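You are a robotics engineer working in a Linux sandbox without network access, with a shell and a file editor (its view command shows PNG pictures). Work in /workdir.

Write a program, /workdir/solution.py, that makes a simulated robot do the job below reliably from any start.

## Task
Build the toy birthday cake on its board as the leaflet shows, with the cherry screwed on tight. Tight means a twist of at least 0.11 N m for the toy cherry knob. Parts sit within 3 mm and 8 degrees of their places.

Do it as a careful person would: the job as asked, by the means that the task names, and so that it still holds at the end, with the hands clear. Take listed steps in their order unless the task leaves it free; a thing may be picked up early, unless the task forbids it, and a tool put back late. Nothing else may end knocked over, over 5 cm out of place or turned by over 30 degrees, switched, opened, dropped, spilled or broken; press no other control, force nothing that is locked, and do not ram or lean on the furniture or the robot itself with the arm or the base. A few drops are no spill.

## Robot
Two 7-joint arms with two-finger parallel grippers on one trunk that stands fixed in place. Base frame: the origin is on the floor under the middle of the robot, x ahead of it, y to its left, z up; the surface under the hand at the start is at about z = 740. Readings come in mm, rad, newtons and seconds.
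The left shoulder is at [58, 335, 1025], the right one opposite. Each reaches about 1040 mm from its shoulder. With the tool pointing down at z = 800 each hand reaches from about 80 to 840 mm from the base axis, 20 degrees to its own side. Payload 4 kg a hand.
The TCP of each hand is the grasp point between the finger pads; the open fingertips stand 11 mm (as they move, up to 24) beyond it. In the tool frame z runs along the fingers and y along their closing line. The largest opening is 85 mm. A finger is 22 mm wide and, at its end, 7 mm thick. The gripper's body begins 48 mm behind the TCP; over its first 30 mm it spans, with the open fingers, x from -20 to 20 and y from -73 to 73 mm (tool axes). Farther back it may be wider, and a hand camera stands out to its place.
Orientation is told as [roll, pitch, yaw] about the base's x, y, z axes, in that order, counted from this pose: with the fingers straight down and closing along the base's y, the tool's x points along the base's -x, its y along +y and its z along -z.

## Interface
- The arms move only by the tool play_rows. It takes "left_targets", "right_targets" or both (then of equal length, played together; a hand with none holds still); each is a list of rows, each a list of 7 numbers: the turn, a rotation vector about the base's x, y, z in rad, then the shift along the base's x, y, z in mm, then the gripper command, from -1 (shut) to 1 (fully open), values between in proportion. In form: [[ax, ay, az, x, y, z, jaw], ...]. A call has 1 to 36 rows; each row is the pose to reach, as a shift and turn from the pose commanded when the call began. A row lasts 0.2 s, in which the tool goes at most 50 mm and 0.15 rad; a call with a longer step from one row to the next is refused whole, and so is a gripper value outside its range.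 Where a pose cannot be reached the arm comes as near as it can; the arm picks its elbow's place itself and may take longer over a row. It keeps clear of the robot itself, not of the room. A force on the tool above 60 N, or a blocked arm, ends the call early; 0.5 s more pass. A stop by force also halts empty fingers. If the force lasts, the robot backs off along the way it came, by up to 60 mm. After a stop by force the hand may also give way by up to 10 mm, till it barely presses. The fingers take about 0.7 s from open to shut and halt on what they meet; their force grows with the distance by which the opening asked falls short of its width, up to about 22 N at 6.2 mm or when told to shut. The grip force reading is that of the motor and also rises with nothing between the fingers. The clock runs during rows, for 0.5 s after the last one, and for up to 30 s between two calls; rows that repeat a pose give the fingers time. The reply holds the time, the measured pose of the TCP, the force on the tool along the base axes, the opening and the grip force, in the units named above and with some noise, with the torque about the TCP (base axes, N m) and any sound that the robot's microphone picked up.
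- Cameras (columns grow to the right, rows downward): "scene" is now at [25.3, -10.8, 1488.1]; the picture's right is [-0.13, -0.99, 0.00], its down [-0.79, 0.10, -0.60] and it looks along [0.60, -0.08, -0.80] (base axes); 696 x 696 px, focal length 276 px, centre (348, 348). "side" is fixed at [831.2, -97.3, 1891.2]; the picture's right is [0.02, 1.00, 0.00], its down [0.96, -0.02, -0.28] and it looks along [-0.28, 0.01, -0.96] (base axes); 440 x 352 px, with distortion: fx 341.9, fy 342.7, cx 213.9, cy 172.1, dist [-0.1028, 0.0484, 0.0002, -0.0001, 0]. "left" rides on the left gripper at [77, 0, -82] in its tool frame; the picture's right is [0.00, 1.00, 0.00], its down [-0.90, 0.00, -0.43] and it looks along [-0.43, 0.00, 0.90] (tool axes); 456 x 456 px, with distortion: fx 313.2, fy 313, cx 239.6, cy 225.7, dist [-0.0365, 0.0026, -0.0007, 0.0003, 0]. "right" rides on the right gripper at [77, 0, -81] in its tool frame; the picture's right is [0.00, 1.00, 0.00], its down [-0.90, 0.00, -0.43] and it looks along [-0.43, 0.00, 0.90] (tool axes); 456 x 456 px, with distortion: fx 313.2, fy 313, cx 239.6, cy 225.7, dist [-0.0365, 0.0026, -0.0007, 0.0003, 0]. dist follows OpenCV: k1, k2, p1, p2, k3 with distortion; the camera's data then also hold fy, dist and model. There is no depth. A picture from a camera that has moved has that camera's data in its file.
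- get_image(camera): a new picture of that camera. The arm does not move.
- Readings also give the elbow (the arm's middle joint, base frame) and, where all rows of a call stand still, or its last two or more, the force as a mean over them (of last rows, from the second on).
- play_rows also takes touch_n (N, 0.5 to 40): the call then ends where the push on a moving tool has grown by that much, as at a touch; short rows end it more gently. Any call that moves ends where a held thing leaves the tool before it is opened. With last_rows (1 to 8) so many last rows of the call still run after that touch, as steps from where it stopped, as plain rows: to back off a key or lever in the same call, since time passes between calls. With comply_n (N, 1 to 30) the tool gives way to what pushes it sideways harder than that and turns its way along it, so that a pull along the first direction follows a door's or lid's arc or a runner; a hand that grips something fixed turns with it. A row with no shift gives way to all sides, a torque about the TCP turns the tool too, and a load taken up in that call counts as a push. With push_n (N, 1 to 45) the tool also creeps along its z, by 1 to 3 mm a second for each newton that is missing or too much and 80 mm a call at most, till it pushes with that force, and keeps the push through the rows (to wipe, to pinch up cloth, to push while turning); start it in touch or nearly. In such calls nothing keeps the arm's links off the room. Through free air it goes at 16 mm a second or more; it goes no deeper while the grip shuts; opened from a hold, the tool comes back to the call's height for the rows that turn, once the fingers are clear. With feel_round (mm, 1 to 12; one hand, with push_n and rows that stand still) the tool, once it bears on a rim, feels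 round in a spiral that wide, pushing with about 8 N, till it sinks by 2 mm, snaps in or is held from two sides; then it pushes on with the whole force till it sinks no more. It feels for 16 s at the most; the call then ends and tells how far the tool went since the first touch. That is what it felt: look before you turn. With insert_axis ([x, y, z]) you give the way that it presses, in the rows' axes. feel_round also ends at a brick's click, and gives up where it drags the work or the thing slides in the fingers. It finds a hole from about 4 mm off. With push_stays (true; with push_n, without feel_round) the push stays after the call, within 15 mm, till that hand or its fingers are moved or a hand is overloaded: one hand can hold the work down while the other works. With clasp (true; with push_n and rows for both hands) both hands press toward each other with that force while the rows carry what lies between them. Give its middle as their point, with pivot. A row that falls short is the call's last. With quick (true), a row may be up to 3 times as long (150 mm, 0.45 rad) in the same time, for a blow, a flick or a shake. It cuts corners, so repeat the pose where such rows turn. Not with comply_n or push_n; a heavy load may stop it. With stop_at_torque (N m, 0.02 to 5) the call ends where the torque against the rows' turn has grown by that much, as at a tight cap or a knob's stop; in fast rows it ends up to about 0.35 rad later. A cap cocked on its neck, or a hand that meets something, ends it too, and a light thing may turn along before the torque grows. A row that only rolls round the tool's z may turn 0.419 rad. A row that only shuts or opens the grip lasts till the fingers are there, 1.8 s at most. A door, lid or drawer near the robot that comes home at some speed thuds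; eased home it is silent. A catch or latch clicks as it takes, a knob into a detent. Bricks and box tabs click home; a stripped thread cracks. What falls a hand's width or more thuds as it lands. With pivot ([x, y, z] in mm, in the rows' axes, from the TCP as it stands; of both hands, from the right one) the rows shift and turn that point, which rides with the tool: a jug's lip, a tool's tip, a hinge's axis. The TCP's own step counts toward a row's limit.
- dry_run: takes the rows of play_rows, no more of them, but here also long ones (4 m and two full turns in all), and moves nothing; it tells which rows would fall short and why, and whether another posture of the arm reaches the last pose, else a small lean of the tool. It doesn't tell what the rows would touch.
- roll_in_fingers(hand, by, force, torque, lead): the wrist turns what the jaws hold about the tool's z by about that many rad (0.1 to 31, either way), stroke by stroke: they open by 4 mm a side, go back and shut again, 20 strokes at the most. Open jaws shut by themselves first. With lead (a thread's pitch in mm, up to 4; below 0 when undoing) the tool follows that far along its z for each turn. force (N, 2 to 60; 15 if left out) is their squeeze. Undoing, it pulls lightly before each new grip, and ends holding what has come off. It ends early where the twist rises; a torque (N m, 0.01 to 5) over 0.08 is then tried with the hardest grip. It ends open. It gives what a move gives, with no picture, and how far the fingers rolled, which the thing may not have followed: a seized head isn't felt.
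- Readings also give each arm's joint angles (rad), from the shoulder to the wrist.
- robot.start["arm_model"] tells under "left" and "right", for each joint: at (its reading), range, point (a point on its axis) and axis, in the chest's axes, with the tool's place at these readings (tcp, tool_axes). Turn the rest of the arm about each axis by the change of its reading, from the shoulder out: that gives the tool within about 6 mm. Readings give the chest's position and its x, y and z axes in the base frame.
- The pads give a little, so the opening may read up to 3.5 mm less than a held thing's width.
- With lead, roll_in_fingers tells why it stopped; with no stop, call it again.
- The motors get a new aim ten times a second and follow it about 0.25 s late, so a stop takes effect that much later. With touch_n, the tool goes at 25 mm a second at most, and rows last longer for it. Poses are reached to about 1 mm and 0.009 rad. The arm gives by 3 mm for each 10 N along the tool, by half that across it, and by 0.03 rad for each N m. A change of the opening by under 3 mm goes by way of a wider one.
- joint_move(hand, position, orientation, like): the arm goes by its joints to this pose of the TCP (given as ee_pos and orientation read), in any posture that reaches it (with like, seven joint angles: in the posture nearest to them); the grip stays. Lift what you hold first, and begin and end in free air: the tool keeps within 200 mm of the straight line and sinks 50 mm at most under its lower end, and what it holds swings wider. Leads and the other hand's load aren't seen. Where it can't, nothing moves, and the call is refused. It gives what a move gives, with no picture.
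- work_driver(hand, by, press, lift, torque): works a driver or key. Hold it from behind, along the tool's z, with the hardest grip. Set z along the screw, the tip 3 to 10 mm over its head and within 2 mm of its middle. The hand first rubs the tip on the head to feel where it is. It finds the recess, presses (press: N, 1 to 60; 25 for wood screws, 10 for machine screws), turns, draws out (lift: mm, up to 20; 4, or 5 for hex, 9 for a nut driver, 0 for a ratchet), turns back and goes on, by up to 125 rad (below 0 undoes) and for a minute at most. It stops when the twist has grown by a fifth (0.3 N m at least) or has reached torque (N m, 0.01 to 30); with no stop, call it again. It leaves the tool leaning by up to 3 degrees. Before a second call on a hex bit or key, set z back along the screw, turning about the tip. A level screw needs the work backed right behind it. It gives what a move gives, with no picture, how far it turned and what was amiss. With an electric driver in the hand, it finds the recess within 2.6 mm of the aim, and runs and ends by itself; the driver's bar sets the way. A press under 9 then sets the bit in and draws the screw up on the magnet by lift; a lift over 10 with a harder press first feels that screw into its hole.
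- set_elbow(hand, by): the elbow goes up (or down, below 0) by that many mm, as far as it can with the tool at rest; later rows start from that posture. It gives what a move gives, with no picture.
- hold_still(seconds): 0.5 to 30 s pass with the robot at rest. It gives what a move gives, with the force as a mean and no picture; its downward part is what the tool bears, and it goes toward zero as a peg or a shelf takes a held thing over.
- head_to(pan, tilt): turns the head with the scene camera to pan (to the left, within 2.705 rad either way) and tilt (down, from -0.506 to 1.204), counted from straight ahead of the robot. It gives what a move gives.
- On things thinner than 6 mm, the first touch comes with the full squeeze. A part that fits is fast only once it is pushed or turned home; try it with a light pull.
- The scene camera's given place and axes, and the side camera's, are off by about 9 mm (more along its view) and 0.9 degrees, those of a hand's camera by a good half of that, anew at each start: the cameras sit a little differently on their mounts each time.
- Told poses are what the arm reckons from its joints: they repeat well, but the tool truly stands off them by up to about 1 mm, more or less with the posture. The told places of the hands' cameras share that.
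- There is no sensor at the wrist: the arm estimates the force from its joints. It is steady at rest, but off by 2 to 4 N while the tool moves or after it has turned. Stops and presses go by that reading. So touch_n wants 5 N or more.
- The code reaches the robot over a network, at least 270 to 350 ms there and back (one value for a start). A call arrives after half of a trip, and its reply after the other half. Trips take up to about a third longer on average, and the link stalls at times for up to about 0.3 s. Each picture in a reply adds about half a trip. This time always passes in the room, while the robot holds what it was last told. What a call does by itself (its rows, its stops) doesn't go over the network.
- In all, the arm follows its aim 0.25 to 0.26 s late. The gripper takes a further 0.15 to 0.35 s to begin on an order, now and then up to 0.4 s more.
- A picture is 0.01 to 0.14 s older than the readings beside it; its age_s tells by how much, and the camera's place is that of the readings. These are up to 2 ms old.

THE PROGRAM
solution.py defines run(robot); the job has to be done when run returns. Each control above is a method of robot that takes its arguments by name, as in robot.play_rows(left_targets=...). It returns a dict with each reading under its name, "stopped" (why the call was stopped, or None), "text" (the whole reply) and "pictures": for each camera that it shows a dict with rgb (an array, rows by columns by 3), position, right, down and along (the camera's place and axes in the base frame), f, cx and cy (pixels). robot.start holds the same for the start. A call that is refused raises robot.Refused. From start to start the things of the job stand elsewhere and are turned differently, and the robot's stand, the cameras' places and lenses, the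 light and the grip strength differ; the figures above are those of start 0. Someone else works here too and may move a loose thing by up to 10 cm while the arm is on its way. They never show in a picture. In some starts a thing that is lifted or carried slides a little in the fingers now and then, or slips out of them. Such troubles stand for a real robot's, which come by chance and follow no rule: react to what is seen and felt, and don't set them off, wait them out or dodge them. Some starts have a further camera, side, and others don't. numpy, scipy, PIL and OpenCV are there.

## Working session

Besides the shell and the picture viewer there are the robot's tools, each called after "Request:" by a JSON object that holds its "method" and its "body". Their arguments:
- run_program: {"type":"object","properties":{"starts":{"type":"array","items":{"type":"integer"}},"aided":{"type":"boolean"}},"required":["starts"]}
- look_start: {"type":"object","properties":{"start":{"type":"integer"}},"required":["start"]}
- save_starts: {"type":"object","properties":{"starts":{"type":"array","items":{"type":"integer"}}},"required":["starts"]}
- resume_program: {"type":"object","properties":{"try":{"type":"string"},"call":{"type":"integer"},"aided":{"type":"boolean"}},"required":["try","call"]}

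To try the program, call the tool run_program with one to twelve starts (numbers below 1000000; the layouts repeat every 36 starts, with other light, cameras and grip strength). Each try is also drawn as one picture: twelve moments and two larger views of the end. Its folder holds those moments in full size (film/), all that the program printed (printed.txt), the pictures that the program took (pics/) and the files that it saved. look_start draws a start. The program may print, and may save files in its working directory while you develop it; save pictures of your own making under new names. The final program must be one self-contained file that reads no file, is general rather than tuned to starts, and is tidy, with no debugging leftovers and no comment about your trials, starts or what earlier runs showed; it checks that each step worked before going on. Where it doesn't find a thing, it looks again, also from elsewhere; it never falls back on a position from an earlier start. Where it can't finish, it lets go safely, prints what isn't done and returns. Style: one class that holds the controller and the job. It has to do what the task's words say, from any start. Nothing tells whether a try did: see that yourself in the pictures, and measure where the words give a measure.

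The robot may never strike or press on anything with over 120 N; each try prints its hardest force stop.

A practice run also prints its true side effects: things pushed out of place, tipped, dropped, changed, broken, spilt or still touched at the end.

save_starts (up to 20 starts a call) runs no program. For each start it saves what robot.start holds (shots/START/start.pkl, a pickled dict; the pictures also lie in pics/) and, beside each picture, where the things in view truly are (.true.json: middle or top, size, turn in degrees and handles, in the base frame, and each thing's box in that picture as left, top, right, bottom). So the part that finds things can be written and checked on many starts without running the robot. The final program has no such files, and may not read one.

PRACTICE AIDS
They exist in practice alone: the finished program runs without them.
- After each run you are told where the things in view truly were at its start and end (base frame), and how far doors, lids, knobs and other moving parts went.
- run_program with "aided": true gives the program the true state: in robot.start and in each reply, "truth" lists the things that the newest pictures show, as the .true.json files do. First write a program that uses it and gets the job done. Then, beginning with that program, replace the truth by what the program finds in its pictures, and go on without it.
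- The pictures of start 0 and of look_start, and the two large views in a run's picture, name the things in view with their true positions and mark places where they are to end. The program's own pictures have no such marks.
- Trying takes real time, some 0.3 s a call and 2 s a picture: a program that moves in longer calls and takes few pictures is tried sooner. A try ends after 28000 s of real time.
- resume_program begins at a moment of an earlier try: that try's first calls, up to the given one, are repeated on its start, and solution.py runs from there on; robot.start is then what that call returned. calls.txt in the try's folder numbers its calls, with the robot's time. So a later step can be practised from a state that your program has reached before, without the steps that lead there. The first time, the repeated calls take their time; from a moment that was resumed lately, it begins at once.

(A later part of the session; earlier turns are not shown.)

```bash
cd /workdir && cat src/b_vision.py
```

```text
# ---------------------------------------------------------------- pictures

def view_of(picture, gap=None):
    """A picture with its camera and its edges. gap: the opening of the hand that carries it."""
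    told = pose(picture["position"])
    axes = np.array([picture["right"], picture["down"], picture["along"]]).T
    told[:3, :3] = Rotation.from_matrix(axes).as_matrix()
    rgb = np.asarray(picture["rgb"], np.float32)
    view = Record(
        told=told, camera=told, tool=told @ inv(MOUNT), gap=gap, size=np.array(rgb.shape[1::-1]),
        focal=np.array([picture["f"], picture.get("fy", picture["f"])]),
        centre=np.array([picture["cx"], picture["cy"]]), lens=picture.get("dist", [0] * 5),
        rgb=cv2.GaussianBlur(rgb, (0, 0), 0.8), tone=cv2.GaussianBlur(np.sqrt(rgb + 10), (0, 0), 0.7),
        hand=np.zeros(rgb.shape[:2], bool))
    down, right = np.gradient(view.tone, axis=(0, 1))
    slopes = np.array([norm(np.float32(np.cos(a)) * right + np.float32(np.sin(a)) * down, axis=2)
                       for a in np.arange(8) * np.pi / 8])
    view.faint = 0.08 + 2 * float(np.median(slopes[0]))
    along = np.maximum(slopes - np.roll(slopes, 4, 0), 0) / (slopes + 2 * view.faint)
    view.edges = ndimage.gaussian_filter(along, (0, 1, 1))
    return view


def mount(view, fix):
    """Sets a hand camera's view right by how that camera truly sits."""
    view.camera = view.told @ fix
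    view.hand = grown(silhouette(view, finger_shapes(view.gap), view.tool), 3)
    return view


def project(view, points):
    local = (np.asarray(points) - view.camera[:3, 3]) @ view.camera[:3, :3]
    x, y = (local[..., k] / np.maximum(local[..., 2], 1) for k in (0, 1))
    k1, k2, p1, p2, k3 = view.lens
    r = np.minimum(x * x + y * y, 3)
    gain = 1 + r * (k1 + r * (k2 + r * k3)) + 2 * (p1 * y + p2 * x) * (r < 3)
    return np.stack([x * gain + p2 * r, y * gain + p1 * r], -1) * view.focal + view.centre


def at_height(view, pixel, z):
    """Where the ray through a pixel meets a level plane."""
    flat = (np.asarray(pixel) - view.centre) / view.focal
    ray = view.camera[:3, :3] @ np.r_[flat * (1 - view.lens[0] * (flat @ flat)), 1]
    return view.camera[:3, 3] + ray * (z - view.camera[2, 3]) / min(ray[2], -1e-3)


def scale_at(view, point):
    """Pixels to the mm at a point."""
    return view.focal[0] / max((point - view.camera[:3, 3]) @ view.camera[:3, 2], 1)


def in_frame(view, pixels):
    return ((pixels > 2) & (pixels < view.size - 3)).all(-1)


def read(image, pixels):
    at = np.clip(np.round(pixels), 0, np.array(image.shape[1::-1]) - 1).astype(int)
    return image[at[..., 1], at[..., 0]]


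def in_sight(view, pixels):
    return in_frame(view, pixels) & ~read(view.hand, pixels)


def grown(mask, pixels):
    disc = cv2.getStructuringElement(cv2.MORPH_ELLIPSE, (2 * pixels + 1,) * 2)
    return cv2.dilate(mask.astype(np.uint8), disc) > 0


def silhouette(view, shape, T):
    mask = np.zeros(view.hand.shape, np.uint8)
    for body in shape:
        pixels = np.clip(np.round(project(view, apply(T, body.corners))), -9000, 9000)
        cv2.fillConvexPoly(mask, cv2.convexHull(pixels.astype(np.int32)), 1)
    return mask > 0


def covered_by(view, things):
    return np.any([silhouette(view, shape, T) for shape, T in things], 0)


def hidden(body, points, eye):
    """Which points a convex body hides from the eye, all in the body's frame."""
    middle = body.corners.mean(0)
    near = np.flatnonzero(norm(np.cross(unit(points - eye), middle - eye), axis=1)
                          < norm(body.corners - middle, axis=1).max() * body.opaque)
    start = points[near] @ body.normals.T - body.offsets + 0.15
    end = eye @ body.normals.T - body.offsets + 0.15
    cut = start / np.where(abs(start - end) < 1e-9, 1e-9, start - end)
    enters = np.where(start > 0, np.where(end >= 0, 2, cut), 0).max(1)
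    leaves = np.where((end > 0) & (start <= 0), cut, 1).min(1)
    return np.isin(np.arange(len(points)), near[enters < leaves])


def outline(view, shape, T, others=(), held=False):
    """The edges of a shape that show in a view. others: the (shape, pose) pairs that may hide it."""
    eye = apply(inv(T), view.camera[:3, 3])
    points, steps = [], []
    for body in shape:
        facing = (body.faces * (eye - body.points)).sum(2) > 0
        shown = np.flatnonzero((facing[0] != facing[1]) | (body.crease & facing[0]))
        for other in shape:
            if other is not body and other.opaque:
                shown = shown[~hidden(other, body.points[shown], eye)]
        points.append(apply(T, body.points[shown]))
        steps.append(body.steps[shown] @ T[:3, :3].T)
    points, steps = np.concatenate(points), np.concatenate(steps)
    pixels = project(view, points)
    run = project(view, points + steps) - pixels
    lengths = norm(run, axis=1)
    shown = in_frame(view, pixels) if held else in_sight(view, pixels)
    for other, place in others:
        back = inv(place)
        for body in other:
            shown[shown] = ~hidden(body, apply(back, points[shown]), apply(back, view.camera[:3, 3]))
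    return Record(points=points[shown], pixels=pixels[shown], lengths=lengths[shown],
                  normals=unit(run[shown])[:, ::-1] * (1, -1),
                  share=lengths[shown].sum() / max(lengths.sum(), 1e-9))


def lattice(reaches, step):
    axes = [np.arange(-(reach // step), reach // step + 1) * step for reach in reaches]
    return np.stack(np.meshgrid(*axes, indexing="ij"), -1).reshape(-1, len(axes))


def slide(view, line, shifts):
    """For each shift, how well it lays an outline on the picture's edges."""
    some = slice(None, None, 1 + len(line.points) // 130)
    normals, lengths = line.normals[some], line.lengths[some]
    ways = np.round(np.arctan2(normals[:, 1], normals[:, 0]) * 8 / np.pi).astype(int) % 8
    at = np.clip(project(view, line.points[some] + shifts[:, None]) + 0.5, 0, view.size - 1).astype(int)
    return view.edges[ways, at[..., 1], at[..., 0]] @ lengths / max(lengths.sum(), 1)


def slid(view, shape, T, reach, others=()):
    """(how well, pose): a pose shifted level, by up to reach, to where it suits the edges best."""
    shifts = lattice((reach, reach, 0), 2 / scale_at(view, T[:3, 3]))
    fits = slide(view, outline(view, shape, T, others), shifts)
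    return fits.max(), nudged(T, shifts[fits.argmax()])


def match(view, line, reach):
    """Adds to an outline how far the nearest edge lies from each point and how plain it is."""
    across = np.arange(-reach - 0.5, reach + 0.6, 0.5)
    spots = (line.pixels[:, None] + line.normals[:, None] * across[:, None]).astype(np.float32)
    beside = (line.normals[:, None, ::-1] * (1, -1)).astype(np.float32)
    tones = sum(cv2.remap(view.tone, spots + k * beside, None, cv2.INTER_CUBIC,
                          borderMode=cv2.BORDER_REPLICATE) for k in (-1, 0, 1)) / 3
    slope = norm(tones[:, 2:] - tones[:, :-2], axis=2)
    before, here, after, across = slope[:, :-2], slope[:, 1:-1], slope[:, 2:], across[2:-2]
    peaks = np.where((here >= before) & (here > after), here, 0)
    best = np.arange(len(spots)), (np.sqrt(peaks) * np.exp(-2 * (across / reach) ** 2)).argmax(1)
    bend = np.minimum(before[best] - 2 * here[best] + after[best], -1e-6)
    line.misses = across[best[1]] + np.clip((before[best] - after[best]) / bend / 4, -0.25, 0.25)
    line.plain = peaks[best] ** 2 / (peaks[best] ** 2 + view.faint ** 2)
    line.weights = line.plain * np.minimum(line.lengths / 3, 1) / (1 + (4 * line.misses / reach) ** 2)
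    moved = project(view, line.points[:, None] + 0.01 * np.eye(3)) - line.pixels[:, None]
    line.pull = (moved * line.normals[:, None]).sum(2) / 0.01
    return line


def levers(line, frame):
    """How each matched point answers to the six small moves along and about a frame's axes."""
    arms = line.points - frame[:3, 3]
    return np.c_[line.pull @ frame[:3, :3], np.cross(arms, line.pull) @ frame[:3, :3]]


def doubts(x, y, z, roll, pitch, yaw):
    """How far, in mm and degrees, a fit may be expected to move a pose."""
    return np.array([x, y, z, roll * DEG, pitch * DEG, yaw * DEG]) + 1e-5


def fit(views, shape, T, doubt, others=(), reaches=(5, 4, 3, 2, 2), grip=None):
    """Moves a pose onto the pictures' edges. The doubt counts in base axes, or in a grip's frame.

    Gives the pose, the views that show it with their weights, the largest share of its outline
    that one of them shows, and the share of the outline that lies on edges.
    """
    total = np.zeros(6)
    for reach in reaches:
        lines = [(view, outline(view, shape, T, others, held=grip is not None)) for view in views]
        lines = [(view, match(view, line, reach)) for view, line in lines if len(line.points) >= 10]
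        if not lines:
            return Record(pose=T, views=[], seen=0.0, support=0.0)
        frame = pose(T[:3, 3]) if grip is None else grip
        J = np.concatenate([levers(line, frame) for _, line in lines])
        weights, misses = np.concatenate([(line.weights, line.misses) for _, line in lines], 1)
        step = np.linalg.solve(J.T * weights @ J + np.diag(doubt ** -2),
                               J.T @ (weights * misses) - total / doubt ** 2)
        total += step
        T = frame @ pose(step[:3], step[3:]) @ inv(frame) @ T
    found = Record(pose=T, views=[], weights=[], seen=max(line.share for _, line in lines))
    supports = []
    for view, line in lines:
        scale = scale_at(view, T[:3, 3])
        left = (line.misses - levers(line, frame) @ step) / (0.7 + 0.3 * scale)
        supports.append(np.average(line.plain * np.exp(-left ** 4), weights=line.lengths))
        found.views.append(view)
        found.weights.append(line.share ** 2 * scale * abs(unit(T[:3, 3] - view.camera[:3, 3])[2]))
    found.support = float(np.average(supports, weights=found.weights))
    return found


def turned_to_pegs(views, board):
    return max((board @ spin(yaw) for yaw in np.arange(-30, 30) * DEG), key=lambda T: sum(
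        slide(view, outline(view, PEGS, T), np.zeros((1, 3)))[0] for view in views))


def rough_mount(views):
    """The shift of a hand camera on its mount that lays the pads' outlines on edges."""
    fix = np.eye(4)
    for reaches, step in (((18, 18, 28), 1.4), ((2, 2, 3), 0.5)):
        shifts, fits = lattice(reaches, step), 0
        for view in views:
            view.camera = view.told @ fix
            line = outline(view, pads(view.gap), view.tool, held=True)
            fits = fits + slide(view, line, -shifts @ view.told[:3, :3].T)
        fix = fix @ pose(shifts[fits.argmax()])
    return fix


def calibrate(views, board):
    """How a hand camera truly sits on its mount, and the board's pose.

    The views show the board and the open fingers, the first of them from straight above.
    """
    fix = rough_mount(views)
    mount(views[0], fix)
    for reach, heights in ((50, (0,)), (8, range(-12, 13, 2))):
        _, board = max((slid(views[0], PLATE, raised(board, z), reach) for z in heights), key=first)
    loose = doubts(2, 2, 2, 1, 1, 1)
    shape = PLATE
    for turn in range(7):
        if turn == 3:
            shape, board = PLATE + PEGS, turned_to_pegs(views, board)
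        stiffness, push = np.diag(np.r_[doubts(5, 5, 5, 0, 0, 2), 2 * loose] ** -2), np.zeros(12)
        for view in views:
            mount(view, fix)
            for form, T, own, grip in ((shape, board, slid(view, PLATE, board, 10 - turn)[1], None),
                                       (pads(view.gap), view.tool, view.tool, view.tool)):
                own = fit([view], form, own, loose, reaches=(4, 3, 2, 2), grip=grip).pose
                line = match(view, outline(view, form, own, held=grip is not None), 2)
                offsets = line.pixels - project(view, apply(T @ inv(own), line.points))
                J = np.c_[levers(line, board) * (grip is None), -levers(line, view.camera)]
                stiffness += J.T * line.weights @ J
                push += J.T @ (line.weights * (line.misses + (offsets * line.normals).sum(1)))
        step = np.linalg.solve(stiffness, push)
        board, fix = board @ pose(step[:3], step[3:6]), fix @ pose(step[6:9], step[9:])
    support = min(fit([mount(view, fix)], PLATE, board, doubts(0, 0, 0, 0, 0, 0), reaches=(2,)).support
                  for view in views)
    return Record(fix=fix, board=board, support=support)


# ---------------------------------------------------------------- colours

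def tints(rgb):
    """Red and blue against green, as logarithms."""
    logs = np.log(rgb + 8)
    return logs[..., ::2] - logs[..., 1:2]


def table_tint(views, board):
    """The table's tint as one camera sees it."""
    spots = board[:3, 3] + lattice((250, 400, 0), 10) - (100, 0, 0)
    spots = spots[norm(spots - board[:3, 3], axis=1) > BOARD_RADIUS + 25]
    pixels = [project(view, spots) for view in views]
    return np.median(np.concatenate([tints(read(view.rgb, at[in_sight(view, at)]))
                                     for view, at in zip(views, pixels)]), 0)


def paint(view, table):
    """Tells of each pixel how far it has each colour, judged by the table's tint and brightness."""
    redder, bluer = np.moveaxis(tints(view.rgb) - table, 2, 0)
    blown = view.rgb[..., :2].min(2) > 247
    plain = (redder < 0.11) & (redder > -0.25) & (abs(bluer) < 0.3) & ~blown & ~view.hand
    light, weight = np.log(view.rgb + 8), plain.astype(np.float32) + 1e-3
    light -= (cv2.GaussianBlur(light * weight[..., None], (0, 0), 18)
              / cv2.GaussianBlur(weight, (0, 0), 18)[..., None])
    balanced = view.rgb * np.exp(0.3 * (table[0] - table[1]) * np.array([-1, 0, 1]))
    red, _, blue = np.moveaxis(balanced - balanced[..., 1:2], 2, 0) / (balanced.max(2) + 4)
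    hue, depth = np.arctan2(blue, red) / DEG, np.hypot(blue, red)
    dark = light[..., 0] < -0.05
    reddish = (hue > -14) & (hue < 70) & (depth > np.where(dark, 0.68, 0.13))
    pinkness = expit((hue - 6.5) / 2.5 - np.maximum(depth - 0.58, 0) / 0.04)
    colours = {
        "red": reddish * (1 - pinkness),
        "pink": reddish * pinkness,
        "blue": (blue > 0.04) & (blue - red > 0.14),
        "yellow": (hue > -125) & (hue < -35) & (depth > 0.2) & ~plain,
        "white": ((redder > 0.08) | blown) & (light[..., 1] > 0.03) & (depth < 0.3),
        "brown": ((redder > 0.11) & dark) | (light[..., 1] < -1.2)}
    colours["table"] = plain & (sum(colours.values()) == 0)
    view.colours = {name: mask * ~view.hand for name, mask in colours.items()}
    return view


# ---------------------------------------------------------------- finding parts

DOUBTFUL = 0.3
FIXED = doubts(0, 0, 0, 0, 0, 0)


def middle_of(kind, T):
    return apply(T, kind.middle)


def sighting(views, kind, T, doubt, others=(), reaches=(4, 3, 2, 2)):
    """A part's fit, with the belief (0 to 1) that its edges and colours give in it."""
    views = [view for view in views if in_frame(view, project(view, middle_of(kind, T)))]
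    found = fit(views, kind.shape, T, doubt, others, reaches)
    found.kind, shares = kind, []
    found.belief = found.likeness = found.empty = 0.0
    for view in found.views:
        scale, table = scale_at(view, T[:3, 3]), view.colours["table"]
        inside = silhouette(view, kind.shape[:1], found.pose)
        around = grown(inside, int(2 + 4 * scale)) & ~grown(inside, int(1 + 2 * scale))
        shares.append([image[mask].sum() / max((mask & ~view.hand).sum(), 1) for image, mask in
                       ((table, inside), (view.colours[kind.colour], inside), (table, around))])
    if shares:
        found.empty, coloured, clear = np.average(shares, 0, found.weights)
        if kind.shape is CANDLE:
            coloured, clear = 4 * coloured, 1
        found.likeness = found.support * (1 - found.empty) * min(1, coloured / 0.6) ** 0.4
        found.belief = found.likeness * min(1, clear / 0.35)
    return found


def resting_doubt(kind, T):
    if lean_of(T) > 45 * DEG and kind.shape is not SLICE:
        return doubts(3, 3, 1.5, 3, 3, 4)
    return doubts(3, 3, 1 if kind.shape is CANDLE else 0.15, 0, 0, 4 * (kind.step > 0))


def blobs(view, mask, table, least, most):
    """(pixel, radius in pixels) of a mask's round spots whose radii lie between so many mm."""
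    room = cv2.distanceTransform(mask.astype(np.uint8), cv2.DIST_L2, 5)
    smooth = cv2.GaussianBlur(room, (0, 0), 2)
    peaks = np.argwhere((smooth == ndimage.maximum_filter(smooth, 7)) & (room > 2))[:, ::-1]
    spots = []
    for pixel in peaks[np.argsort(-read(room, peaks))]:
        if all(norm(pixel - other) > 1.2 * radius for other, radius in spots):
            spots.append((pixel, read(room, pixel)))
    return [(pixel, radius) for pixel, radius in spots
            if least < radius / scale_at(view, at_height(view, pixel, table + 15)) < most]


def candidates(view, kind, table, others, lying):
    """Sightings in one view that may be parts of this kind, apart from the things known."""
    unknown = ~view.hand & ~grown(covered_by(view, others), 2)
    coloured = view.colours[kind.colour] * unknown
    rests = [raised(T, table) for T in (kind.rests if lying else kind.rests[:1])]
    if kind.shape is CANDLE:
        spots = blobs(view, grown(ndimage.uniform_filter(coloured * 1.0, 3) > 0.3, 5), table, 1, 22)
        rests[0] = raised(rests[0], RACK_FLOOR)
    else:
        girth = min(kind.radius, 26)
        spots = blobs(view, ~grown(~grown(~view.colours["table"] & unknown, 4), 4), table,
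                      0.55 * girth, 1.35 * girth + 6)
    for (pixel, radius), rest in product(spots, rests):
        spot = at_height(view, pixel, middle_of(kind, rest)[2])
        steepness = unit(view.camera[:3, 3] - spot)[2]
        if (WORK_X[0] < spot[0] < WORK_X[1] and abs(spot[1]) < WORK_Y and steepness > 0.45
                and read(coloured, pixel + lattice((0.7, 0.7), 0.1) * radius).mean() > 0.05):
            period = kind.step if lean_of(rest) < 45 * DEG else 2 * np.pi
            turned = [spin(yaw) @ rest for yaw in np.arange(0, period + 1e-3, 7.5 * DEG)]
            reach = 24 if kind.shape is CANDLE else 6 + kind.height / 8 + kind.radius / 8
            _, T = max((slid(view, kind.shape, nudged(T, spot - middle_of(kind, T)), reach)
                        for T in turned), key=first)
            found = sighting([view], kind, T, resting_doubt(kind, T), others)
            if found.seen > 0.5 and found.belief > 0.2:
                yield found


def coincide(a, b):
    way = middle_of(a.kind, a.pose) - middle_of(b.kind, b.pose)
    return norm(way[:2]) < 8 + min(a.kind.radius, 20) + min(b.kind.radius, 20)


def find_parts(views, names, table, others, lying):
    """A sighting, or None, for each name: together, the reading of the views that is most believed."""
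    sightings = []
    for name in dict.fromkeys(names):
        kind, tried = KINDS[name], []
        singles = [found for view in views
                   for found in candidates(view, kind, table, others, lying or kind.shape is BERRY)]
        for T in (found.pose for found in sorted(singles, key=lambda found: -found.belief)):
            if all(abs(apply(T, kind.cloud) - apply(A, kind.cloud)).max() > 3 for A in tried):
                tried.append(T)
                sightings.append(sighting(views, kind, T, resting_doubt(kind, T), others))
    spots = []
    for found in sorted(sightings, key=lambda found: -found.belief):
        spot = next((spot for spot in spots if coincide(found, spot[0])), [])
        spots += [] if spot else [spot]
        spot.append(found)
    nothing = Record(belief=DOUBTFUL)
    choices = [[next((found for found in spot if found.kind is KINDS[name]), nothing)
                for spot in spots + [[]] * len(names)] for name in names]
    _, columns = linear_sum_assignment([[-found.belief ** 2 for found in row] for row in choices])
    return [None if row[k] is nothing else row[k] for row, k in zip(choices, columns)]
```

```bash
cd /workdir && sed -n 1,380p src/d_job.py
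```

```text
# ---------------------------------------------------------------- the job

class CakeBuilder:
    """Finds the parts and sets them into the cake one by one, checking each."""

    def __init__(self, robot):
        self.robot = robot
        self.reading = robot.start
        self.aim = {hand: self.tool(hand) for hand in SIDE}
        self.opening = dict.fromkeys(SIDE, FULL_GAP)
        self.table = 740.0
        self.fix, self.tint = {}, {}
        self.board = self.hold = self.working = None
        self.clutter = self.bare = np.zeros((0, 3))
        self.parts = leaflet()
        self.tight = False

    def run(self):
        try:
            self.survey()
            for part in self.parts:
                self.install(part)
        except (RuntimeError, self.robot.Refused) as trouble:
            print("Stopped:", trouble)
        self.withdraw()
        missing = [part.name for part in self.parts if not part.placed]
        missing += [] if self.tight else ["screwing the cherry tight"]
        print("Not done: " + ", ".join(missing) if missing else "The cake is built and the cherry is tight.")

    def withdraw(self):
        """Sets down whatever is held and takes the hands clear."""
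        try:
            if self.hold:
                self.put_aside()
            self.change_hands(None)
        except (RuntimeError, self.robot.Refused) as trouble:
            print("Could not take the hands clear:", trouble)

    # ------------------------------------------------------------ moving

    def tool(self, hand):
        turn = Rotation.from_euler("xyz", self.reading[hand + "_orientation"]).as_rotvec()
        return pose(self.reading[hand + "_ee_pos"], turn) @ DOWNWARD

    def gap(self, hand):
        return self.reading[hand + "_finger_gap"]

    def play(self, hand, path, touching=False, **options):
        """Leads the tool through these poses. False if it was stopped or fell short."""
        jaw = float(np.clip(2 * self.opening[hand] / FULL_GAP - 1, -1, 1))
        path = [T for A, B in zip([self.aim[hand]] + path, path) for T in steps_between(A, B)]
        while path:
            start, rows = self.aim[hand], []
            while path and len(rows) < 36 and (not rows or norm(rows[-1][:3]) < 2.6):
                aim, path = path[0], path[1:]
                rows.append(np.r_[turn_between(start, aim), (aim - start)[:3, 3], jaw].tolist())
            self.reading = self.robot.play_rows(**{hand + "_targets": rows}, **options)
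            self.aim[hand], tool = aim, self.tool(hand)
            dbg_move(self, hand, len(rows), options)  # dbg
            if self.reading["stopped"] or "out of reach" in self.reading["text"]:
                self.aim[hand] = tool
                return False
        if not touching:
            # Rows count from the pose last commanded, which the readings tell only with some scatter.
            off = (tool - aim)[:3, 3]
            trust = 0.35 if norm(off) < 1.4 else 0.9
            self.aim[hand] = nudged(aim, trust * off, trust * turn_between(aim, tool))
        return True

    def move(self, hand, T, step=15, **options):
        return self.play(hand, glide(hand, self.aim[hand], T, step), **options)

    def set_jaws(self, hand, opening):
        self.opening[hand] = opening
        self.play(hand, [self.aim[hand]] * 2, touching=True)

    def swing(self, hand, T):
        """Moves by the joints, into the posture with the elbow up."""
        angles = Rotation.from_matrix((T @ DOWNWARD)[:3, :3]).as_euler("xyz")
        self.reading = self.robot.joint_move(hand=hand, position=T[:3, 3].tolist(),
                                             orientation=angles.tolist(), like=posture(hand, T).tolist())
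        self.aim[hand] = self.tool(hand)
        log("  swing", hand, T[:3, 3], (self.tool(hand) - T)[:3, 3], self.reading["stopped"])  # dbg

    def aloft(self, hand, T, height):
        """T, raised to at least that height over the table."""
        return within_reach(hand, raised(T, max(self.table + height - T[2, 3], 0)))

    def room_at(self, T, gap, obstacles):
        """How far the hand, and what it holds, stay from the obstacles."""
        obstacles = near(obstacles, T[:3, 3], 250)
        room = hand_clearance(T, gap, obstacles)
        if self.hold:
            load = apply(T @ self.hold.pose, self.hold.part.kind.cloud)
            low, high = load.min(0), load.max(0)
            below = near(obstacles, (low + high) / 2, (high - low)[:2] / 2 + 20)
            room = min(room, low[2] - below[:, 2].max(initial=self.table + 70) - 5)
        return room

    def route(self, hand, T):
        """A level path, high enough to clear everything, from over the tool to over T."""
        A, obstacles, routes = self.aim[hand], self.obstacles(), []
        lowest = max(min(A[2, 3], T[2, 3]) - self.table, 100 if self.hold else 150)
        for height in np.arange(lowest, max(lowest + 1, 340), 20):
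            start, end = self.aloft(hand, A, height), self.aloft(hand, T, height)
            straight = [start] + glide(hand, start, end, 30)
            for bow in (0, min(apart(A, T) / 4, 90)):
                path = [within_reach(hand, nudged(P, (-bow * np.sin(np.pi * k / (len(straight) - 1)), 0, 0)))
                        for k, P in enumerate(straight)]
                routes.append((min(self.room_at(P, self.gap(hand), obstacles) for P in path), path))
                if routes[-1][0] > 20:
                    return path
        return max(routes, key=first)[1]

    def travel(self, hand, T, opening=None):
        """Goes up, across and down to T. The jaws take the opening at the top of the way."""
        self.change_hands(hand)
        if self.hold and apart(T, self.aim[hand]) < 20 and norm(turn_between(T, self.aim[hand])) < 0.2:
            self.play(hand, glide(hand, self.aim[hand], T, 10) + [T])
            return
        path = self.route(hand, T)
        arrived = self.play(hand, glide(hand, self.aim[hand], path[0], 25) + path)
        astray = wrap(self.reading[hand + "_joint angles"] - posture(hand, path[-1]))
        if self.hold and not self.still_held():
            return
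        if not arrived or abs(astray).max() > 0.8:
            log("  astray", arrived, astray.round(2).tolist())  # dbg
            self.move(hand, self.aloft(hand, self.aim[hand], 280), 25)
            self.swing(hand, self.aloft(hand, T, 280))
        self.opening[hand] = opening or self.opening[hand]
        self.play(hand, glide(hand, self.aim[hand], T, 20) + [T] * (3 if opening else 1))

    def change_hands(self, hand):
        """Lets this hand be the only one over the table."""
        if self.working not in (None, hand):
            self.travel(self.working, PARKED[self.working])
        self.working = hand

    # ------------------------------------------------------------ looking

    def picture(self, hand):
        return dbg_view(self, hand)  # dbg
        return view_of(self.robot.get_image(camera=hand)["pictures"][hand], self.gap(hand))

    def look(self, hand):
        view = mount(self.picture(hand), self.fix[hand])
        if self.hold:
            view.hand |= grown(silhouette(view, self.hold.part.kind.shape, view.tool @ self.hold.pose), 3)
        return paint(view, self.tint[hand])

    def look_from(self, hand, T):
        self.travel(hand, within_reach(hand, T), None if self.hold else FULL_GAP)
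        return self.look(hand) if hand in self.tint else self.picture(hand)

    def known(self, *but):
        """(shape, pose) of the board and of the parts whose places are known."""
        things = [(PLATE[:1], self.board)]
        if self.hold:
            self.hold.part.pose = self.tool(self.hold.hand) @ self.hold.pose
        return things + [(part.kind.shape, part.pose) for part in self.parts
                         if part.pose is not None and not any(part is other for other in but)]

    def obstacles(self, but=None):
        but = self.hold.part if self.hold else but
        clouds = [apply(part.pose, part.kind.cloud) for part in self.parts
                  if part.pose is not None and part is not but]
        return np.concatenate(clouds + [self.clutter, apply(self.board, BOARD_CLOUD)])

    def spot_board(self, pan):
        """The board's place, roughly, from the head: a wooden round with a bluish ring."""
        self.reading = self.robot.head_to(pan=pan, tilt=0.9)
        view = view_of(self.robot.get_image(camera="scene")["pictures"]["scene"])
        warmth = np.log((view.rgb[..., 0] + 8) / (view.rgb[..., 2] + 8))
        spots = lattice((280, 450, 0), 4) + (620, 0, self.table + BOARD_TOP)
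        inner, ring, outer, beyond = (read(warmth, project(view, spots[:, None] + circle(radius, 0, 24)))
                                      for radius in (62, 82.5, 102, 135))
        fits = np.clip(np.minimum(inner, outer) - ring, -0.3, 0.3) + np.clip(outer - beyond, -0.3, 0.3)
        return spin(30 * DEG, spots[fits.sum(1).argmax()] - BOARD_TOP * UP)

    def settle_camera(self, hand):
        """Learns from the board how a hand's camera sits and how it renders colours."""
        for pan in (0.3, -0.3, None):
            top, away = apply(self.board, BOARD_TOP * UP), bearing(hand, self.board[:3, 3])
            views = [self.look_from(hand, viewpoint(top, distance, away + yaw * DEG, tilt * DEG))
                     for distance, yaw, tilt in ((270, -60, 15), (330, 180, -25), (270, 60, 15))]
            found = calibrate([views[1], views[0], views[2]], self.board)
            log("calibrated", hand, found.support, found.board[:3, 3], yaw_of(found.board) / DEG, found.fix[:3, 3])  # dbg
            if found.support > 0.45:
                self.fix[hand], self.board, self.table = found.fix, found.board, found.board[2, 3]
                self.tint[hand] = table_tint(views, self.board)
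                return [paint(view, self.tint[hand]) for view in views]
            if pan is not None:
                self.change_hands(None)
                self.board = self.spot_board(pan)
        raise RuntimeError("the board was not found")

    def scan(self, hand, shift=0):
        """Views of a hand's half of the table."""
        for x, y, yaw, tilt, distance in SCAN:
            target = np.array([x, SIDE[hand] * (y + shift) + 0.6 * self.board[1, 3], self.table])
            yield self.look_from(hand, viewpoint(target, distance, SIDE[hand] * yaw * DEG, tilt * DEG))

    def survey(self):
        for hand in SIDE:
            self.swing(hand, PARKED[hand])
        self.board = self.spot_board(0)
        views = []
        for hand in SIDE:
            views += self.settle_camera(hand)
            views += self.scan(hand)
        self.recognise(views, lying=False)
        self.clutter, self.bare = clutter_of(
            views, self.table, self.known(), [T for shape, T in self.known() if shape is CANDLE])
        dbg_state(self)  # dbg

    def recognise(self, views, lying=True):
        """Looks in these views for all the parts whose places are not known."""
        lost = [part for part in self.parts if part.pose is None]
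        for part, found in zip(lost, find_parts(views, [part.name for part in lost],
                                                self.table, self.known(), lying)):
            part.pose = found and found.pose
            log("  found", part.name, *([round(found.belief, 2), len(found.views), part.pose[:3, 3], round(lean_of(part.pose) / DEG)] if found else ["NONE"]))  # dbg

    def lose(self, part):
        log("  LOST", part.name, part.pose[:3, 3])  # dbg
        part.last_seen, part.pose, part.placed = part.pose[:3, 3], None, False

    def overlook(self, spot, distance, turn):
        """A view of a spot from above, and from the side given by turn."""
        hand = "left" if spot[1] > 0 else "right"
        if self.working and (self.hold or abs(spot[1]) < 170):
            hand = self.working
        ways = [viewpoint(spot, distance, bearing(hand, spot) + np.pi + turn, tilt * DEG)
                for tilt in (-10, -25, -40)]
        return self.look_from(hand, min(ways, key=lambda T: apart(T, within_reach(hand, T))))

    def missed_in(self, views, but=None):
        """Gives up for lost the loose parts in whose places these views show the bare table."""
        missed = []
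        for part in self.parts:
            if part.pose is not None and not part.placed and part is not but:
                found = sighting(views, part.kind, part.pose, FIXED, self.known(part), (2,))
                if found.seen > 0.7 and found.empty > 0.6:
                    self.lose(part)
                    missed.append(part)
        return missed

    def review(self, spot):
        """Looks afresh at what lies round a spot."""
        views = [self.overlook(np.r_[spot[:2], self.table], 370, turn) for turn in (-0.9, 0.9)]
        self.missed_in(views)
        self.recognise(views)

    def search(self, part):
        """Looks for a part round where it was last seen, and then all over the table."""
        if part.last_seen is not None:
            self.review(part.last_seen)
        for shift, hand in product((-70, 70), sorted(SIDE, key=lambda hand: hand != self.working)):
            if part.pose is None:
                self.recognise(list(self.scan(hand, shift)))
        if part.pose is None:
            raise RuntimeError(f"a {part.name} was not found")

    def confirm(self, part, view):
        """Checks the loose parts in a view. True if this one, and all round it, are where they were."""
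        missed = self.missed_in([view], part)
        if missed:
            self.review(missed[0].last_seen)
            return False
        others = self.known(part)
        found = max((sighting([view], part.kind, T, resting_doubt(part.kind, T), others, (5, 4, 3, 2, 2))
                     for T in (part.pose, slid(view, part.kind.shape, part.pose, 10, others)[1])),
                    key=lambda found: found.support)
        log("  confirm", view.name, "sup %.2f bel %.2f seen %.2f" % (found.support, found.belief, found.seen), (found.pose - part.pose)[:3, 3])  # dbg
        dbg_draw(view, "confirm", part, part.pose, (part.kind.shape, found.pose))  # dbg
        if found.support * (1 - found.empty) < DOUBTFUL:
            self.lose(part)
            return False
        part.pose = found.pose
        return True

    def cake(self):
        """The shape of the board with the slices that are on it, and the things that may hide it."""
        slices = [part for part in self.parts if part.placed and part.kind.shape is SLICE]
        return PLATE + PEGS + sum((slice_shape(part.seat) for part in slices), []), self.known(*slices)[1:]

    def shift_board(self, T):
        for part in self.parts:
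            if part.placed:
                part.pose = T @ inv(self.board) @ part.pose
        self.board = T

    def board_in(self, view):
        """The board's pose as a view shows it, or None if it has been moved away."""
        shape, others = self.cake()
        same, shifted = (fit([view], shape, T, doubts(0.5, 0.5, 0.15, 0, 0, 0.1), others, (3, 3, 2, 2))
                         for T in (self.board, slid(view, shape, self.board, 12, others)[1]))
        log("  board", view.name, *["sup %.2f seen %.2f %s" % (f.support, f.seen, (f.pose - self.board)[:3, 3].round(1)) for f in (same, shifted)])  # dbg
        if same.support < 0.3 or shifted.support > same.support + 0.12:
            return None
        self.board = nudged(self.board, 0.3 * (same.pose - self.board)[:3, 3])
        return same.pose

    def refind_board(self):
        log("  NOTE board sought")  # dbg
        views = [self.overlook(self.board[:3, 3], 400, turn) for turn in (-0.7, 0.7)]
        shape, others = self.cake()
        T = slid(views[0], PLATE[:1], self.board, 130)[1]
        T = max((slid(views[0], shape, T @ spin(yaw), 5) for yaw in np.arange(-30, 30, 2) * DEG), key=first)[1]
        found = fit(views, shape, T, doubts(3, 3, 0.1, 0, 0, 2))
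        log("  NOTE board", found.support, found.pose[:3, 3], yaw_of(found.pose) / DEG)  # dbg
        if found.support > 0.3:
            self.shift_board(found.pose)

    # ------------------------------------------------------------ taking a part

    def install(self, part):
        if part.placed:
            return
        log("=====", part.name, self.reading["clock"])  # dbg
        dbg_state(self)  # dbg
        for _ in range(10):
            if part.pose is None:
                self.search(part)
            taking, stopover = self.plan(part)
            if not self.take(part, taking):
                continue
            if stopover is not None:
                self.put_aside(stopover)
            elif self.insert(part) and self.seated(part, taking.hand):
                return
        raise RuntimeError(f"a {part.name} could not be set in its place")

    def free_spots(self, part):
        """A few spots with room round them where both hands can work."""
        spots = self.bare[(self.bare[:, 0] > 370) & (self.bare[:, 0] < 640)]
        room = cKDTree(self.obstacles(part)[:, :2]).query(spots[:, :2])[0]
        worth, chosen = np.minimum(room, 85) - 0.07 * abs(spots[:, 1]), []
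        for spot in spots[np.argsort(-worth)[:400]]:
            if len(chosen) < 4 and all(norm(spot - other) > 90 for other in chosen):
                chosen.append(np.r_[spot[:2], self.table])
        return chosen

    def plan(self, part):
        """How to take a part, and where to put it for a new grasp if no one grasp will do."""
        kind, obstacles = part.kind, self.obstacles(part)
        takings = grasps(kind, part.pose, self.table, obstacles, False)
        settings = grasps(kind, self.goal(part), self.table, obstacles, True)
        plans = [(*cheapest(takings, settings), None)]
        upright = lean_of(part.pose) < 45 * DEG
        bother = 12 if upright and kind.entry == PIN else 6
        if plans[0][0] > bother + (1 if upright else 6):
            rest = np.eye(4) if upright else nudged(part.pose, -np.r_[middle_of(kind, part.pose)[:2], self.table])
            yaws = np.arange(0, kind.step + 1e-3 if upright else 6.28, 40 * DEG)
            for spot, yaw in product(self.free_spots(part), yaws):
                stopover = spin(yaw, spot) @ rest
                there = grasps(kind, stopover, self.table, obstacles, False)
                cost, taking = cheapest(takings, there)
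                plans.append((cost + bother + cheapest(there, settings)[0], taking, stopover))
        cost, taking, stopover = min(plans, key=first)
        if taking is None or cost == np.inf:
            raise RuntimeError(f"a {part.name} lies out of reach")
        log("  plan %.1f (direct %.1f)" % (cost, plans[0][0]), taking.key[:2], round(taking.key[2] / DEG), part.pose[:3, 3], "pick %.1f" % taking.cost, "" if stopover is None else ("RELAY", stopover[:3, 3]))  # dbg
        return taking, stopover

    def hover(self, hand, T):
        """The lowest pose over T at which the jaws can open wide for a look."""
        obstacles = near(self.obstacles(), T[:3, 3], 250)
        ways = [within_reach(hand, nudged(T, lift * approach_of(T))) for lift in range(50, 160, 15)]
        return next((P for P in ways if hand_clearance(P, FULL_GAP, obstacles) > 10), ways[-1])

    def take(self, part, taking):
        """Looks at a part afresh, grips it and lifts it. True if it is in the hand."""
        hand, width, planned = taking.hand, taking.grip.width, part.pose
        self.travel(hand, self.hover(hand, taking.tool), FULL_GAP)
        if not self.confirm(part, self.look(hand)):
            return False
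        T = part.pose @ inv(planned) @ taking.tool
```

```bash
cd /workdir && sed -n '381,$p' src/d_job.py; cat dbg.py
```

```text
        T = raised(T, max(self.table + 1.5 - pad_bottom(T, width), 0))
        above = nudged(T, 50 * approach_of(T))
        self.opening[hand] = width + ROUND_PART
        self.play(hand, [self.aim[hand]] + glide(hand, self.aim[hand], above, 20))
        if self.move(hand, T, 5, touch_n=8) or norm((self.tool(hand) - T)[:3, 3]) < 2:
            self.set_jaws(hand, width - 10)
            if abs(self.gap(hand) - width + 1) < 4:
                held = inv(self.tool(hand)) @ part.pose
                held[1, 3] = (inv(T) @ part.pose)[1, 3]
                self.hold = Record(hand=hand, part=part, width=width, pose=held)
                self.play(hand, glide(hand, self.aim[hand], raised(self.aim[hand], 18), 6)
                          + glide(hand, raised(self.aim[hand], 18), raised(T, 50), 16))
                return self.still_held()
            self.set_jaws(hand, width + ROUND_PART)
        log("  MISSED")  # dbg
        self.move(hand, above)
        self.lose(part)
        return False

    def still_held(self):
        """False, and the part is given up for lost, once the jaws have closed on nothing."""
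        hold = self.hold
        if hold and self.reading["stopped"]:
            self.reading = self.robot.hold_still(seconds=0.5)
        if hold and self.gap(hold.hand) < hold.width - 7:
            hold.part.pose, self.hold = self.tool(hold.hand) @ hold.pose, None
            log("  DROPPED")  # dbg
            self.lose(hold.part)
        return self.hold is not None

    def gauge_hold(self, view):
        """Updates from a view how the part sits in the fingers, where it may have slid."""
        hold = self.hold
        shape, T = hold.part.kind.shape, view.tool @ hold.pose
        grip = view.tool @ pose((0, 0, fingertip(hold.width) - 8))
        grip[:3, 2] = approach_of(grip)
        grip[:3, 0] = np.cross(grip[:3, 1], grip[:3, 2])
        firm = fit([view], shape, T, doubts(0.8, 0.3, 0.2, 0, 0.3, 1), grip=grip)
        moves, guesses = lattice((6, 0, 16), 0.7), []
        for pitch in np.arange(-30, 31, 5) * DEG:
            turned = nudged(T, turn=pitch * grip[:3, 1], about=grip[:3, 3])
            fits = slide(view, outline(view, shape, turned, held=True), moves @ grip[:3, :3].T)
            fits *= 1 - 0.04 * abs(moves[:, 0]) - 0.2 * abs(pitch)
            guesses.append((fits.max(), nudged(turned, grip[:3, :3] @ moves[fits.argmax()])))
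        starts = [firm.pose] + [guess for _, guess in sorted(guesses, key=first)[-3:]]
        slipped = max((fit([view], shape, start, doubts(0.5, 0.3, 3, 0, 3, 1), grip=grip) for start in starts),
                      key=lambda found: found.support)
        found = slipped if slipped.support > firm.support + (0.06 if shape is SLICE else 0.15) else firm
        log("  hold", view.name, *["%.2f %s %.1f" % (f.support, (inv(grip) @ f.pose @ inv(T) @ grip)[:3, 3].round(1), turn_between(T, f.pose) @ grip[:3, 1] / DEG) for f in (firm, slipped)], "SLIPPED" * (found is slipped))  # dbg
        dbg_draw(view, "hold", hold.part, T, (shape, found.pose), (PLATE + PEGS, self.board))  # dbg
        hold.pose = inv(view.tool) @ found.pose

    # ------------------------------------------------------------ setting a part

    def goal(self, part, board=None):
        """Where a part belongs: its seat, centred on the part that it goes onto."""
        T = (self.board if board is None else board) @ part.seat
        if part.host is not None:
            T[:2, 3] = part.host.pose[:2, 3]
        return T

    def alike(self, goal):
        """The tool poses that bring the held part to a goal, or to a pose that looks the same."""
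        step = (self.hold.part.kind.step or 7.5 * DEG) if lean_of(goal) < 45 * DEG else 2 * np.pi
        return [goal @ spin(yaw) @ inv(self.hold.pose) for yaw in np.arange(0, 6.28, step)]

    def nearest(self, goal):
        return min(self.alike(goal), key=lambda T: norm(turn_between(T, self.aim[self.hold.hand])))

    def setting(self, goal, lift):
        """(cost, tool pose) of the best way to bring the held part to a goal."""
        hold, obstacles = self.hold, near(self.obstacles(), goal[:3, 3], 230)
        roll = posture(hold.hand, self.aim[hold.hand])[6]
        return min(((effort(hold.hand, T, hold.width + LET_GO, lift, obstacles)
                     + 0.15 * abs(posture(hold.hand, T)[6] - roll)
                     + 100 * (hand_bottom(T, hold.width) < self.table + 3), T)
                    for T in self.alike(goal)), key=first)

    def let_go(self):
        hand, part = self.hold.hand, self.hold.part
        part.pose, opening, self.hold = self.tool(hand) @ self.hold.pose, self.hold.width + LET_GO, None
        self.set_jaws(hand, opening)

    def put_aside(self, goal=None):
        """Sets the held part down on the table: at the goal, or else at the best free spot."""
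        hand, part = self.hold.hand, self.hold.part
        goals = [goal] if goal is not None else [
            spin(yaw * DEG, spot) @ rest
            for spot in self.free_spots(part) for yaw in range(0, 360, 45) for rest in part.kind.rests]
        (cost, T), goal = min(((self.setting(goal, 30), goal) for goal in goals), key=lambda way: way[0][0])
        self.travel(hand, raised(T, 30))
        if not self.still_held():
            return
        grasp = self.hold.pose
        self.gauge_hold(self.look(hand))
        T = T @ grasp @ inv(self.hold.pose)
        self.move(hand, raised(T, 20))
        if not self.move(hand, T, 4, touch_n=6):
            self.move(hand, raised(self.aim[hand], -min(2.5, self.aim[hand][2, 3] - T[2, 3])), 2, touching=True)
        if self.still_held():
            self.let_go()
            self.move(hand, nudged(self.aim[hand], 50 * approach_of(T)))

    def line_up(self, part):
        """Brings the held part over its place and looks. The tool pose that seats it, or None."""
        hand, lift = self.hold.hand, part.kind.entry + 18
        for attempt in range(4):
            cost, T = self.setting(self.goal(part), lift)
            log("  setting %.1f" % cost)  # dbg
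            if cost > 45:
                break
            self.travel(hand, raised(T, lift))
            if not self.still_held():
                return None
            view = self.look(hand)
            self.gauge_hold(view)
            board = self.board_in(view)
            if board is None and attempt == 0:
                self.refind_board()
                if not self.still_held():
                    return None
                continue
            if part.host is not None:
                self.refit(part.host, view)
            T = self.nearest(self.goal(part, board))
            if apart(T, view.tool) < 6 and norm(turn_between(T, view.tool)) < 6 * DEG:
                return T
        self.put_aside()
        return None

    def refit(self, part, view):
        """Updates the pose of a part in the cake, within the play that it has there."""
        found = fit([view], part.kind.shape, part.pose, doubts(0.4, 0.4, 0, 0, 0, 1.5),
                    self.known(part), (4, 3, 2, 2))
        log("  host sup %.2f seen %.2f" % (found.support, found.seen), (found.pose - self.board @ part.seat)[:3, 3])  # dbg
        if found.support > 0.35 and apart(found.pose, self.board @ part.seat) < 2.5:
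            part.pose = found.pose

    def insert(self, part):
        """Lowers the held part into its place. True once it is let go there."""
        for _ in range(3):
            T = self.line_up(part)
            if T is None:
                return False
            if self.feel_in(raised(T, THREAD) if part.kind.shape is CHERRY else T):
                self.let_go()
                return True
            if not self.still_held():
                return False
        self.put_aside()
        return False

    def feel_in(self, T):
        """Lowers the tool to T. Where the held part snags, tries round the spot where it got deepest."""
        hand, entry = self.hold.hand, self.hold.part.kind.entry
        axes = np.array([unit(np.cross(T[:3, 1], UP)), T[:3, 1]])
        centre, deepest, left, tried = np.zeros(2), np.inf, entry, []
        while len(tried) < 11:
            offsets = [at for at in centre + FEELING if all(norm(at - other) > 0.6 for other in tried)]
            if not offsets:
                break
            tried.append(offsets[0])
            goal = nudged(T, offsets[0] @ axes)
            start = raised(goal, 4 + (left if norm(offsets[0] - centre) < 2 else max(left, entry)))
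            free = raised(self.aim[hand], max(start[2, 3] - self.aim[hand][2, 3], 0))
            self.play(hand, glide(hand, self.aim[hand], free, 8) + glide(hand, free, start, 8))
            for force in (7, 12):
                if self.move(hand, raised(goal, 1), 3, touch_n=force, touching=True) or not self.still_held():
                    break
            left = self.tool(hand)[2, 3] - T[2, 3]
            log("  left %.1f" % left, "SNAG" * int(left >= 4), offsets[0])  # dbg
            if not self.still_held():
                return False
            if left < 4:
                self.move(hand, raised(goal, -1), 2, touching=True)
                return True
            if left < deepest - 0.5:
                centre, deepest = offsets[0], left
        self.move(hand, raised(self.aim[hand], max(entry + 12 - left, 5)), 8)
        return False

    def seated(self, part, hand):
        """Checks by a look that a part which was let go sits in its place."""
        if part.kind.shape is CHERRY:
            self.screw(part, hand)
        above = self.hover(hand, self.aim[hand])
        self.move(hand, above)
        self.set_jaws(hand, FULL_GAP)
        view, others, goal = self.look(hand), self.known(part), self.goal(part)
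        home = sighting([view], part.kind, goal, doubts(0.7, 0.7, 0.1, 0, 0, 2), others)
        free = max((sighting([view], part.kind, raised(goal, z), doubts(2, 2, 4, 4, 4, 4), others)
                    for z in (0, 6, 12)), key=lambda found: found.support)
        log("  seated", view.name, *["sup %.2f bel %.2f seen %.2f %s lean %.1f |" % (f.support, f.likeness, f.seen, (f.pose - goal)[:3, 3].round(1), lean_of(f.pose) / DEG) for f in (home, free)])  # dbg
        dbg_draw(view, "seated", part, goal, (part.kind.shape, home.pose))  # dbg
        astray = norm((free.pose - goal)[:3, 3]) > 3 or lean_of(free.pose) > 8 * DEG
        if astray and home.support < 0.6 * free.support:
            part.pose = free.pose
        elif home.likeness < 0.08:
            self.lose(part)
        else:
            part.pose, part.placed = home.pose, True
        return part.placed

    # ------------------------------------------------------------ the cherry

    def screw(self, cherry, hand):
        """Rolls the cherry down the stud until, three times over, it stops a twist well above the one asked."""
        grip, goal = cherry.kind.grips[0], self.goal(cherry)
        yaw, turns, stops = bearing(hand, goal[:3, 3]) + np.pi, 0.0, 0
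        for _ in range(20):
            lift = max(THREAD - PITCH * turns, 0) + grip.height + 0.5 + fingertip(grip.width)
            self.opening[hand] = grip.width + ROUND_PART
            self.move(hand, tool_pose(apply(goal, lift * UP), yaw), 10)
            if stops == 3:
                # The twist has turned the core to the end of its play, so both are turned back a little.
                self.set_jaws(hand, grip.width - 10)
                self.move(hand, nudged(self.aim[hand], turn=4.5 * DEG * UP), touching=True)
                self.set_jaws(hand, grip.width + ROUND_PART)
            if stops == 3 or turns == 0:
                view = self.look(hand)
                found = max((fit([view], CHERRY, raised(goal, z), doubts(0.4, 0.4, 3, 0, 0, 0), grip=goal)
                             for z in (0, 3, THREAD)), key=lambda found: found.support)
                log("  cherry", view.name, "sup %.2f" % found.support, (found.pose - goal)[:3, 3])  # dbg
                dbg_draw(view, "cherry", cherry, goal, (CHERRY, found.pose))  # dbg
                if found.support < DOUBTFUL:
                    return
                self.tight = stops == 3 and found.pose[2, 3] - goal[2, 3] < 3
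                if self.tight:
                    return
                stops = 0
            self.reading = self.robot.roll_in_fingers(hand=hand, by=2 * np.pi, lead=PITCH,
                                                      torque=TIGHT * (2.5 if turns < 8 else 1.6))
            self.aim[hand], rolled = self.tool(hand), self.reading["fingers rolled"]
            turns += rolled / (2 * np.pi)
            stops = (stops * (rolled < 0.5) + 1) * ("twist" in str(self.reading["stopped"]))
            log("  rolled", self.reading["clock"], rolled, self.reading["strokes"], self.reading["stopped"], self.aim[hand][:3, 3] - apply(goal, lift * UP))  # dbg
        raise RuntimeError("the cherry did not come tight")


def run(robot):
    CakeBuilder(robot).run()


import pickle as _pickle, time as _time
np.set_printoptions(suppress=True, precision=1, linewidth=200)
_D = Record(log=None, n=0, states=0, t=_time.time())
def log(*a):
    if _D.log is None: _D.log = open('log.txt', 'w')
    print(*a, file=_D.log, flush=True)
def dbg_move(s, hand, n, options):
    r = s.reading; aim, tool = s.aim[hand], s.tool(hand)
    extra = [x for x in r['text'].split('\n') if not x.startswith(('left_', 'right_', 'clock', 'chest', 'head', 'left joints', 'right joints', 'stops so far'))]
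    log('      .', r['clock'], hand[0], n, aim[:3, 3], 'e', (tool - aim)[:3, 3], 'F', np.array(r[hand + '_ft_force']), 'Tz', r[hand + '_ft_torque'][2], 'gap', r[hand + '_finger_gap'], 'f', r[hand + '_finger_force'], *options.values(), *['>> ' + x[:100] for x in extra])
def dbg_view(s, hand):
    p = s.robot.get_image(camera=hand)["pictures"][hand]
    v = view_of(p, s.gap(hand)); _D.n += 1; v.name = 'p%d' % _D.n
    log('      pic', v.name, hand, s.gap(hand))
    return v
def dbg_draw(v, tag, part, guess, *items):
    _D.fits = getattr(_D, 'fits', []) + [(int(v.name[1:]), tag, part.name, guess, items[0][1], _D.states - 1)]
    _pickle.dump(_D.fits, open('fits.pkl', 'wb'))
    im = cv2.resize((255 * (np.clip(v.tone ** 2 - 10, 0, 255) / 255) ** .7).astype('u1')[..., ::-1], None, fx=2, fy=2, interpolation=cv2.INTER_CUBIC)
    for sh, T in items:
        for p in outline(v, sh, T, held=True).pixels: cv2.circle(im, tuple(int(x) for x in (p + .5) * 2), 2, (0, 255, 0), -1)
    cv2.imwrite(v.name + '.jpg', im)
def dbg_state(s):
    _D.states += 1
    log('      state', _D.states, 'wall %d cpu %d' % (_time.time() - _D.t, _time.process_time()))
    idx = lambda p: [i for i, q in enumerate(s.parts) if q is p][0]
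    d = {k: v for k, v in vars(s).items() if k not in ('robot', 'reading', 'parts', 'hold')}
    d['parts'] = [(p.pose, p.placed) for p in s.parts]; d['clock'] = s.reading['clock']
    _D.all = getattr(_D, 'all', []) + [_pickle.loads(_pickle.dumps(d))]
    for o in _D.all[1:]: o['clutter'], o['bare'] = _D.all[0]['clutter'], _D.all[0]['bare']
    _pickle.dump(_D.all, open('states.pkl', 'wb'))

def _resume(s):
    import os, json
    if s.reading['clock'] < 1: return False
    run = open('/workdir/resume.txt').read().strip()
    d = min(_pickle.load(open(f'/workdir/runs/{run}/states.pkl', 'rb')), key=lambda d: abs(d['clock'] - s.reading['clock']))
    for p, (T, placed) in zip(s.parts, d.pop('parts')): p.pose, p.placed = T, placed
    d.pop('clock'); vars(s).update(d); s.aim = {h: s.tool(h) for h in SIDE}; dbg_state(s)
    return True
_survey = CakeBuilder.survey
CakeBuilder.survey = lambda s: _resume(s) or _survey(s)
```

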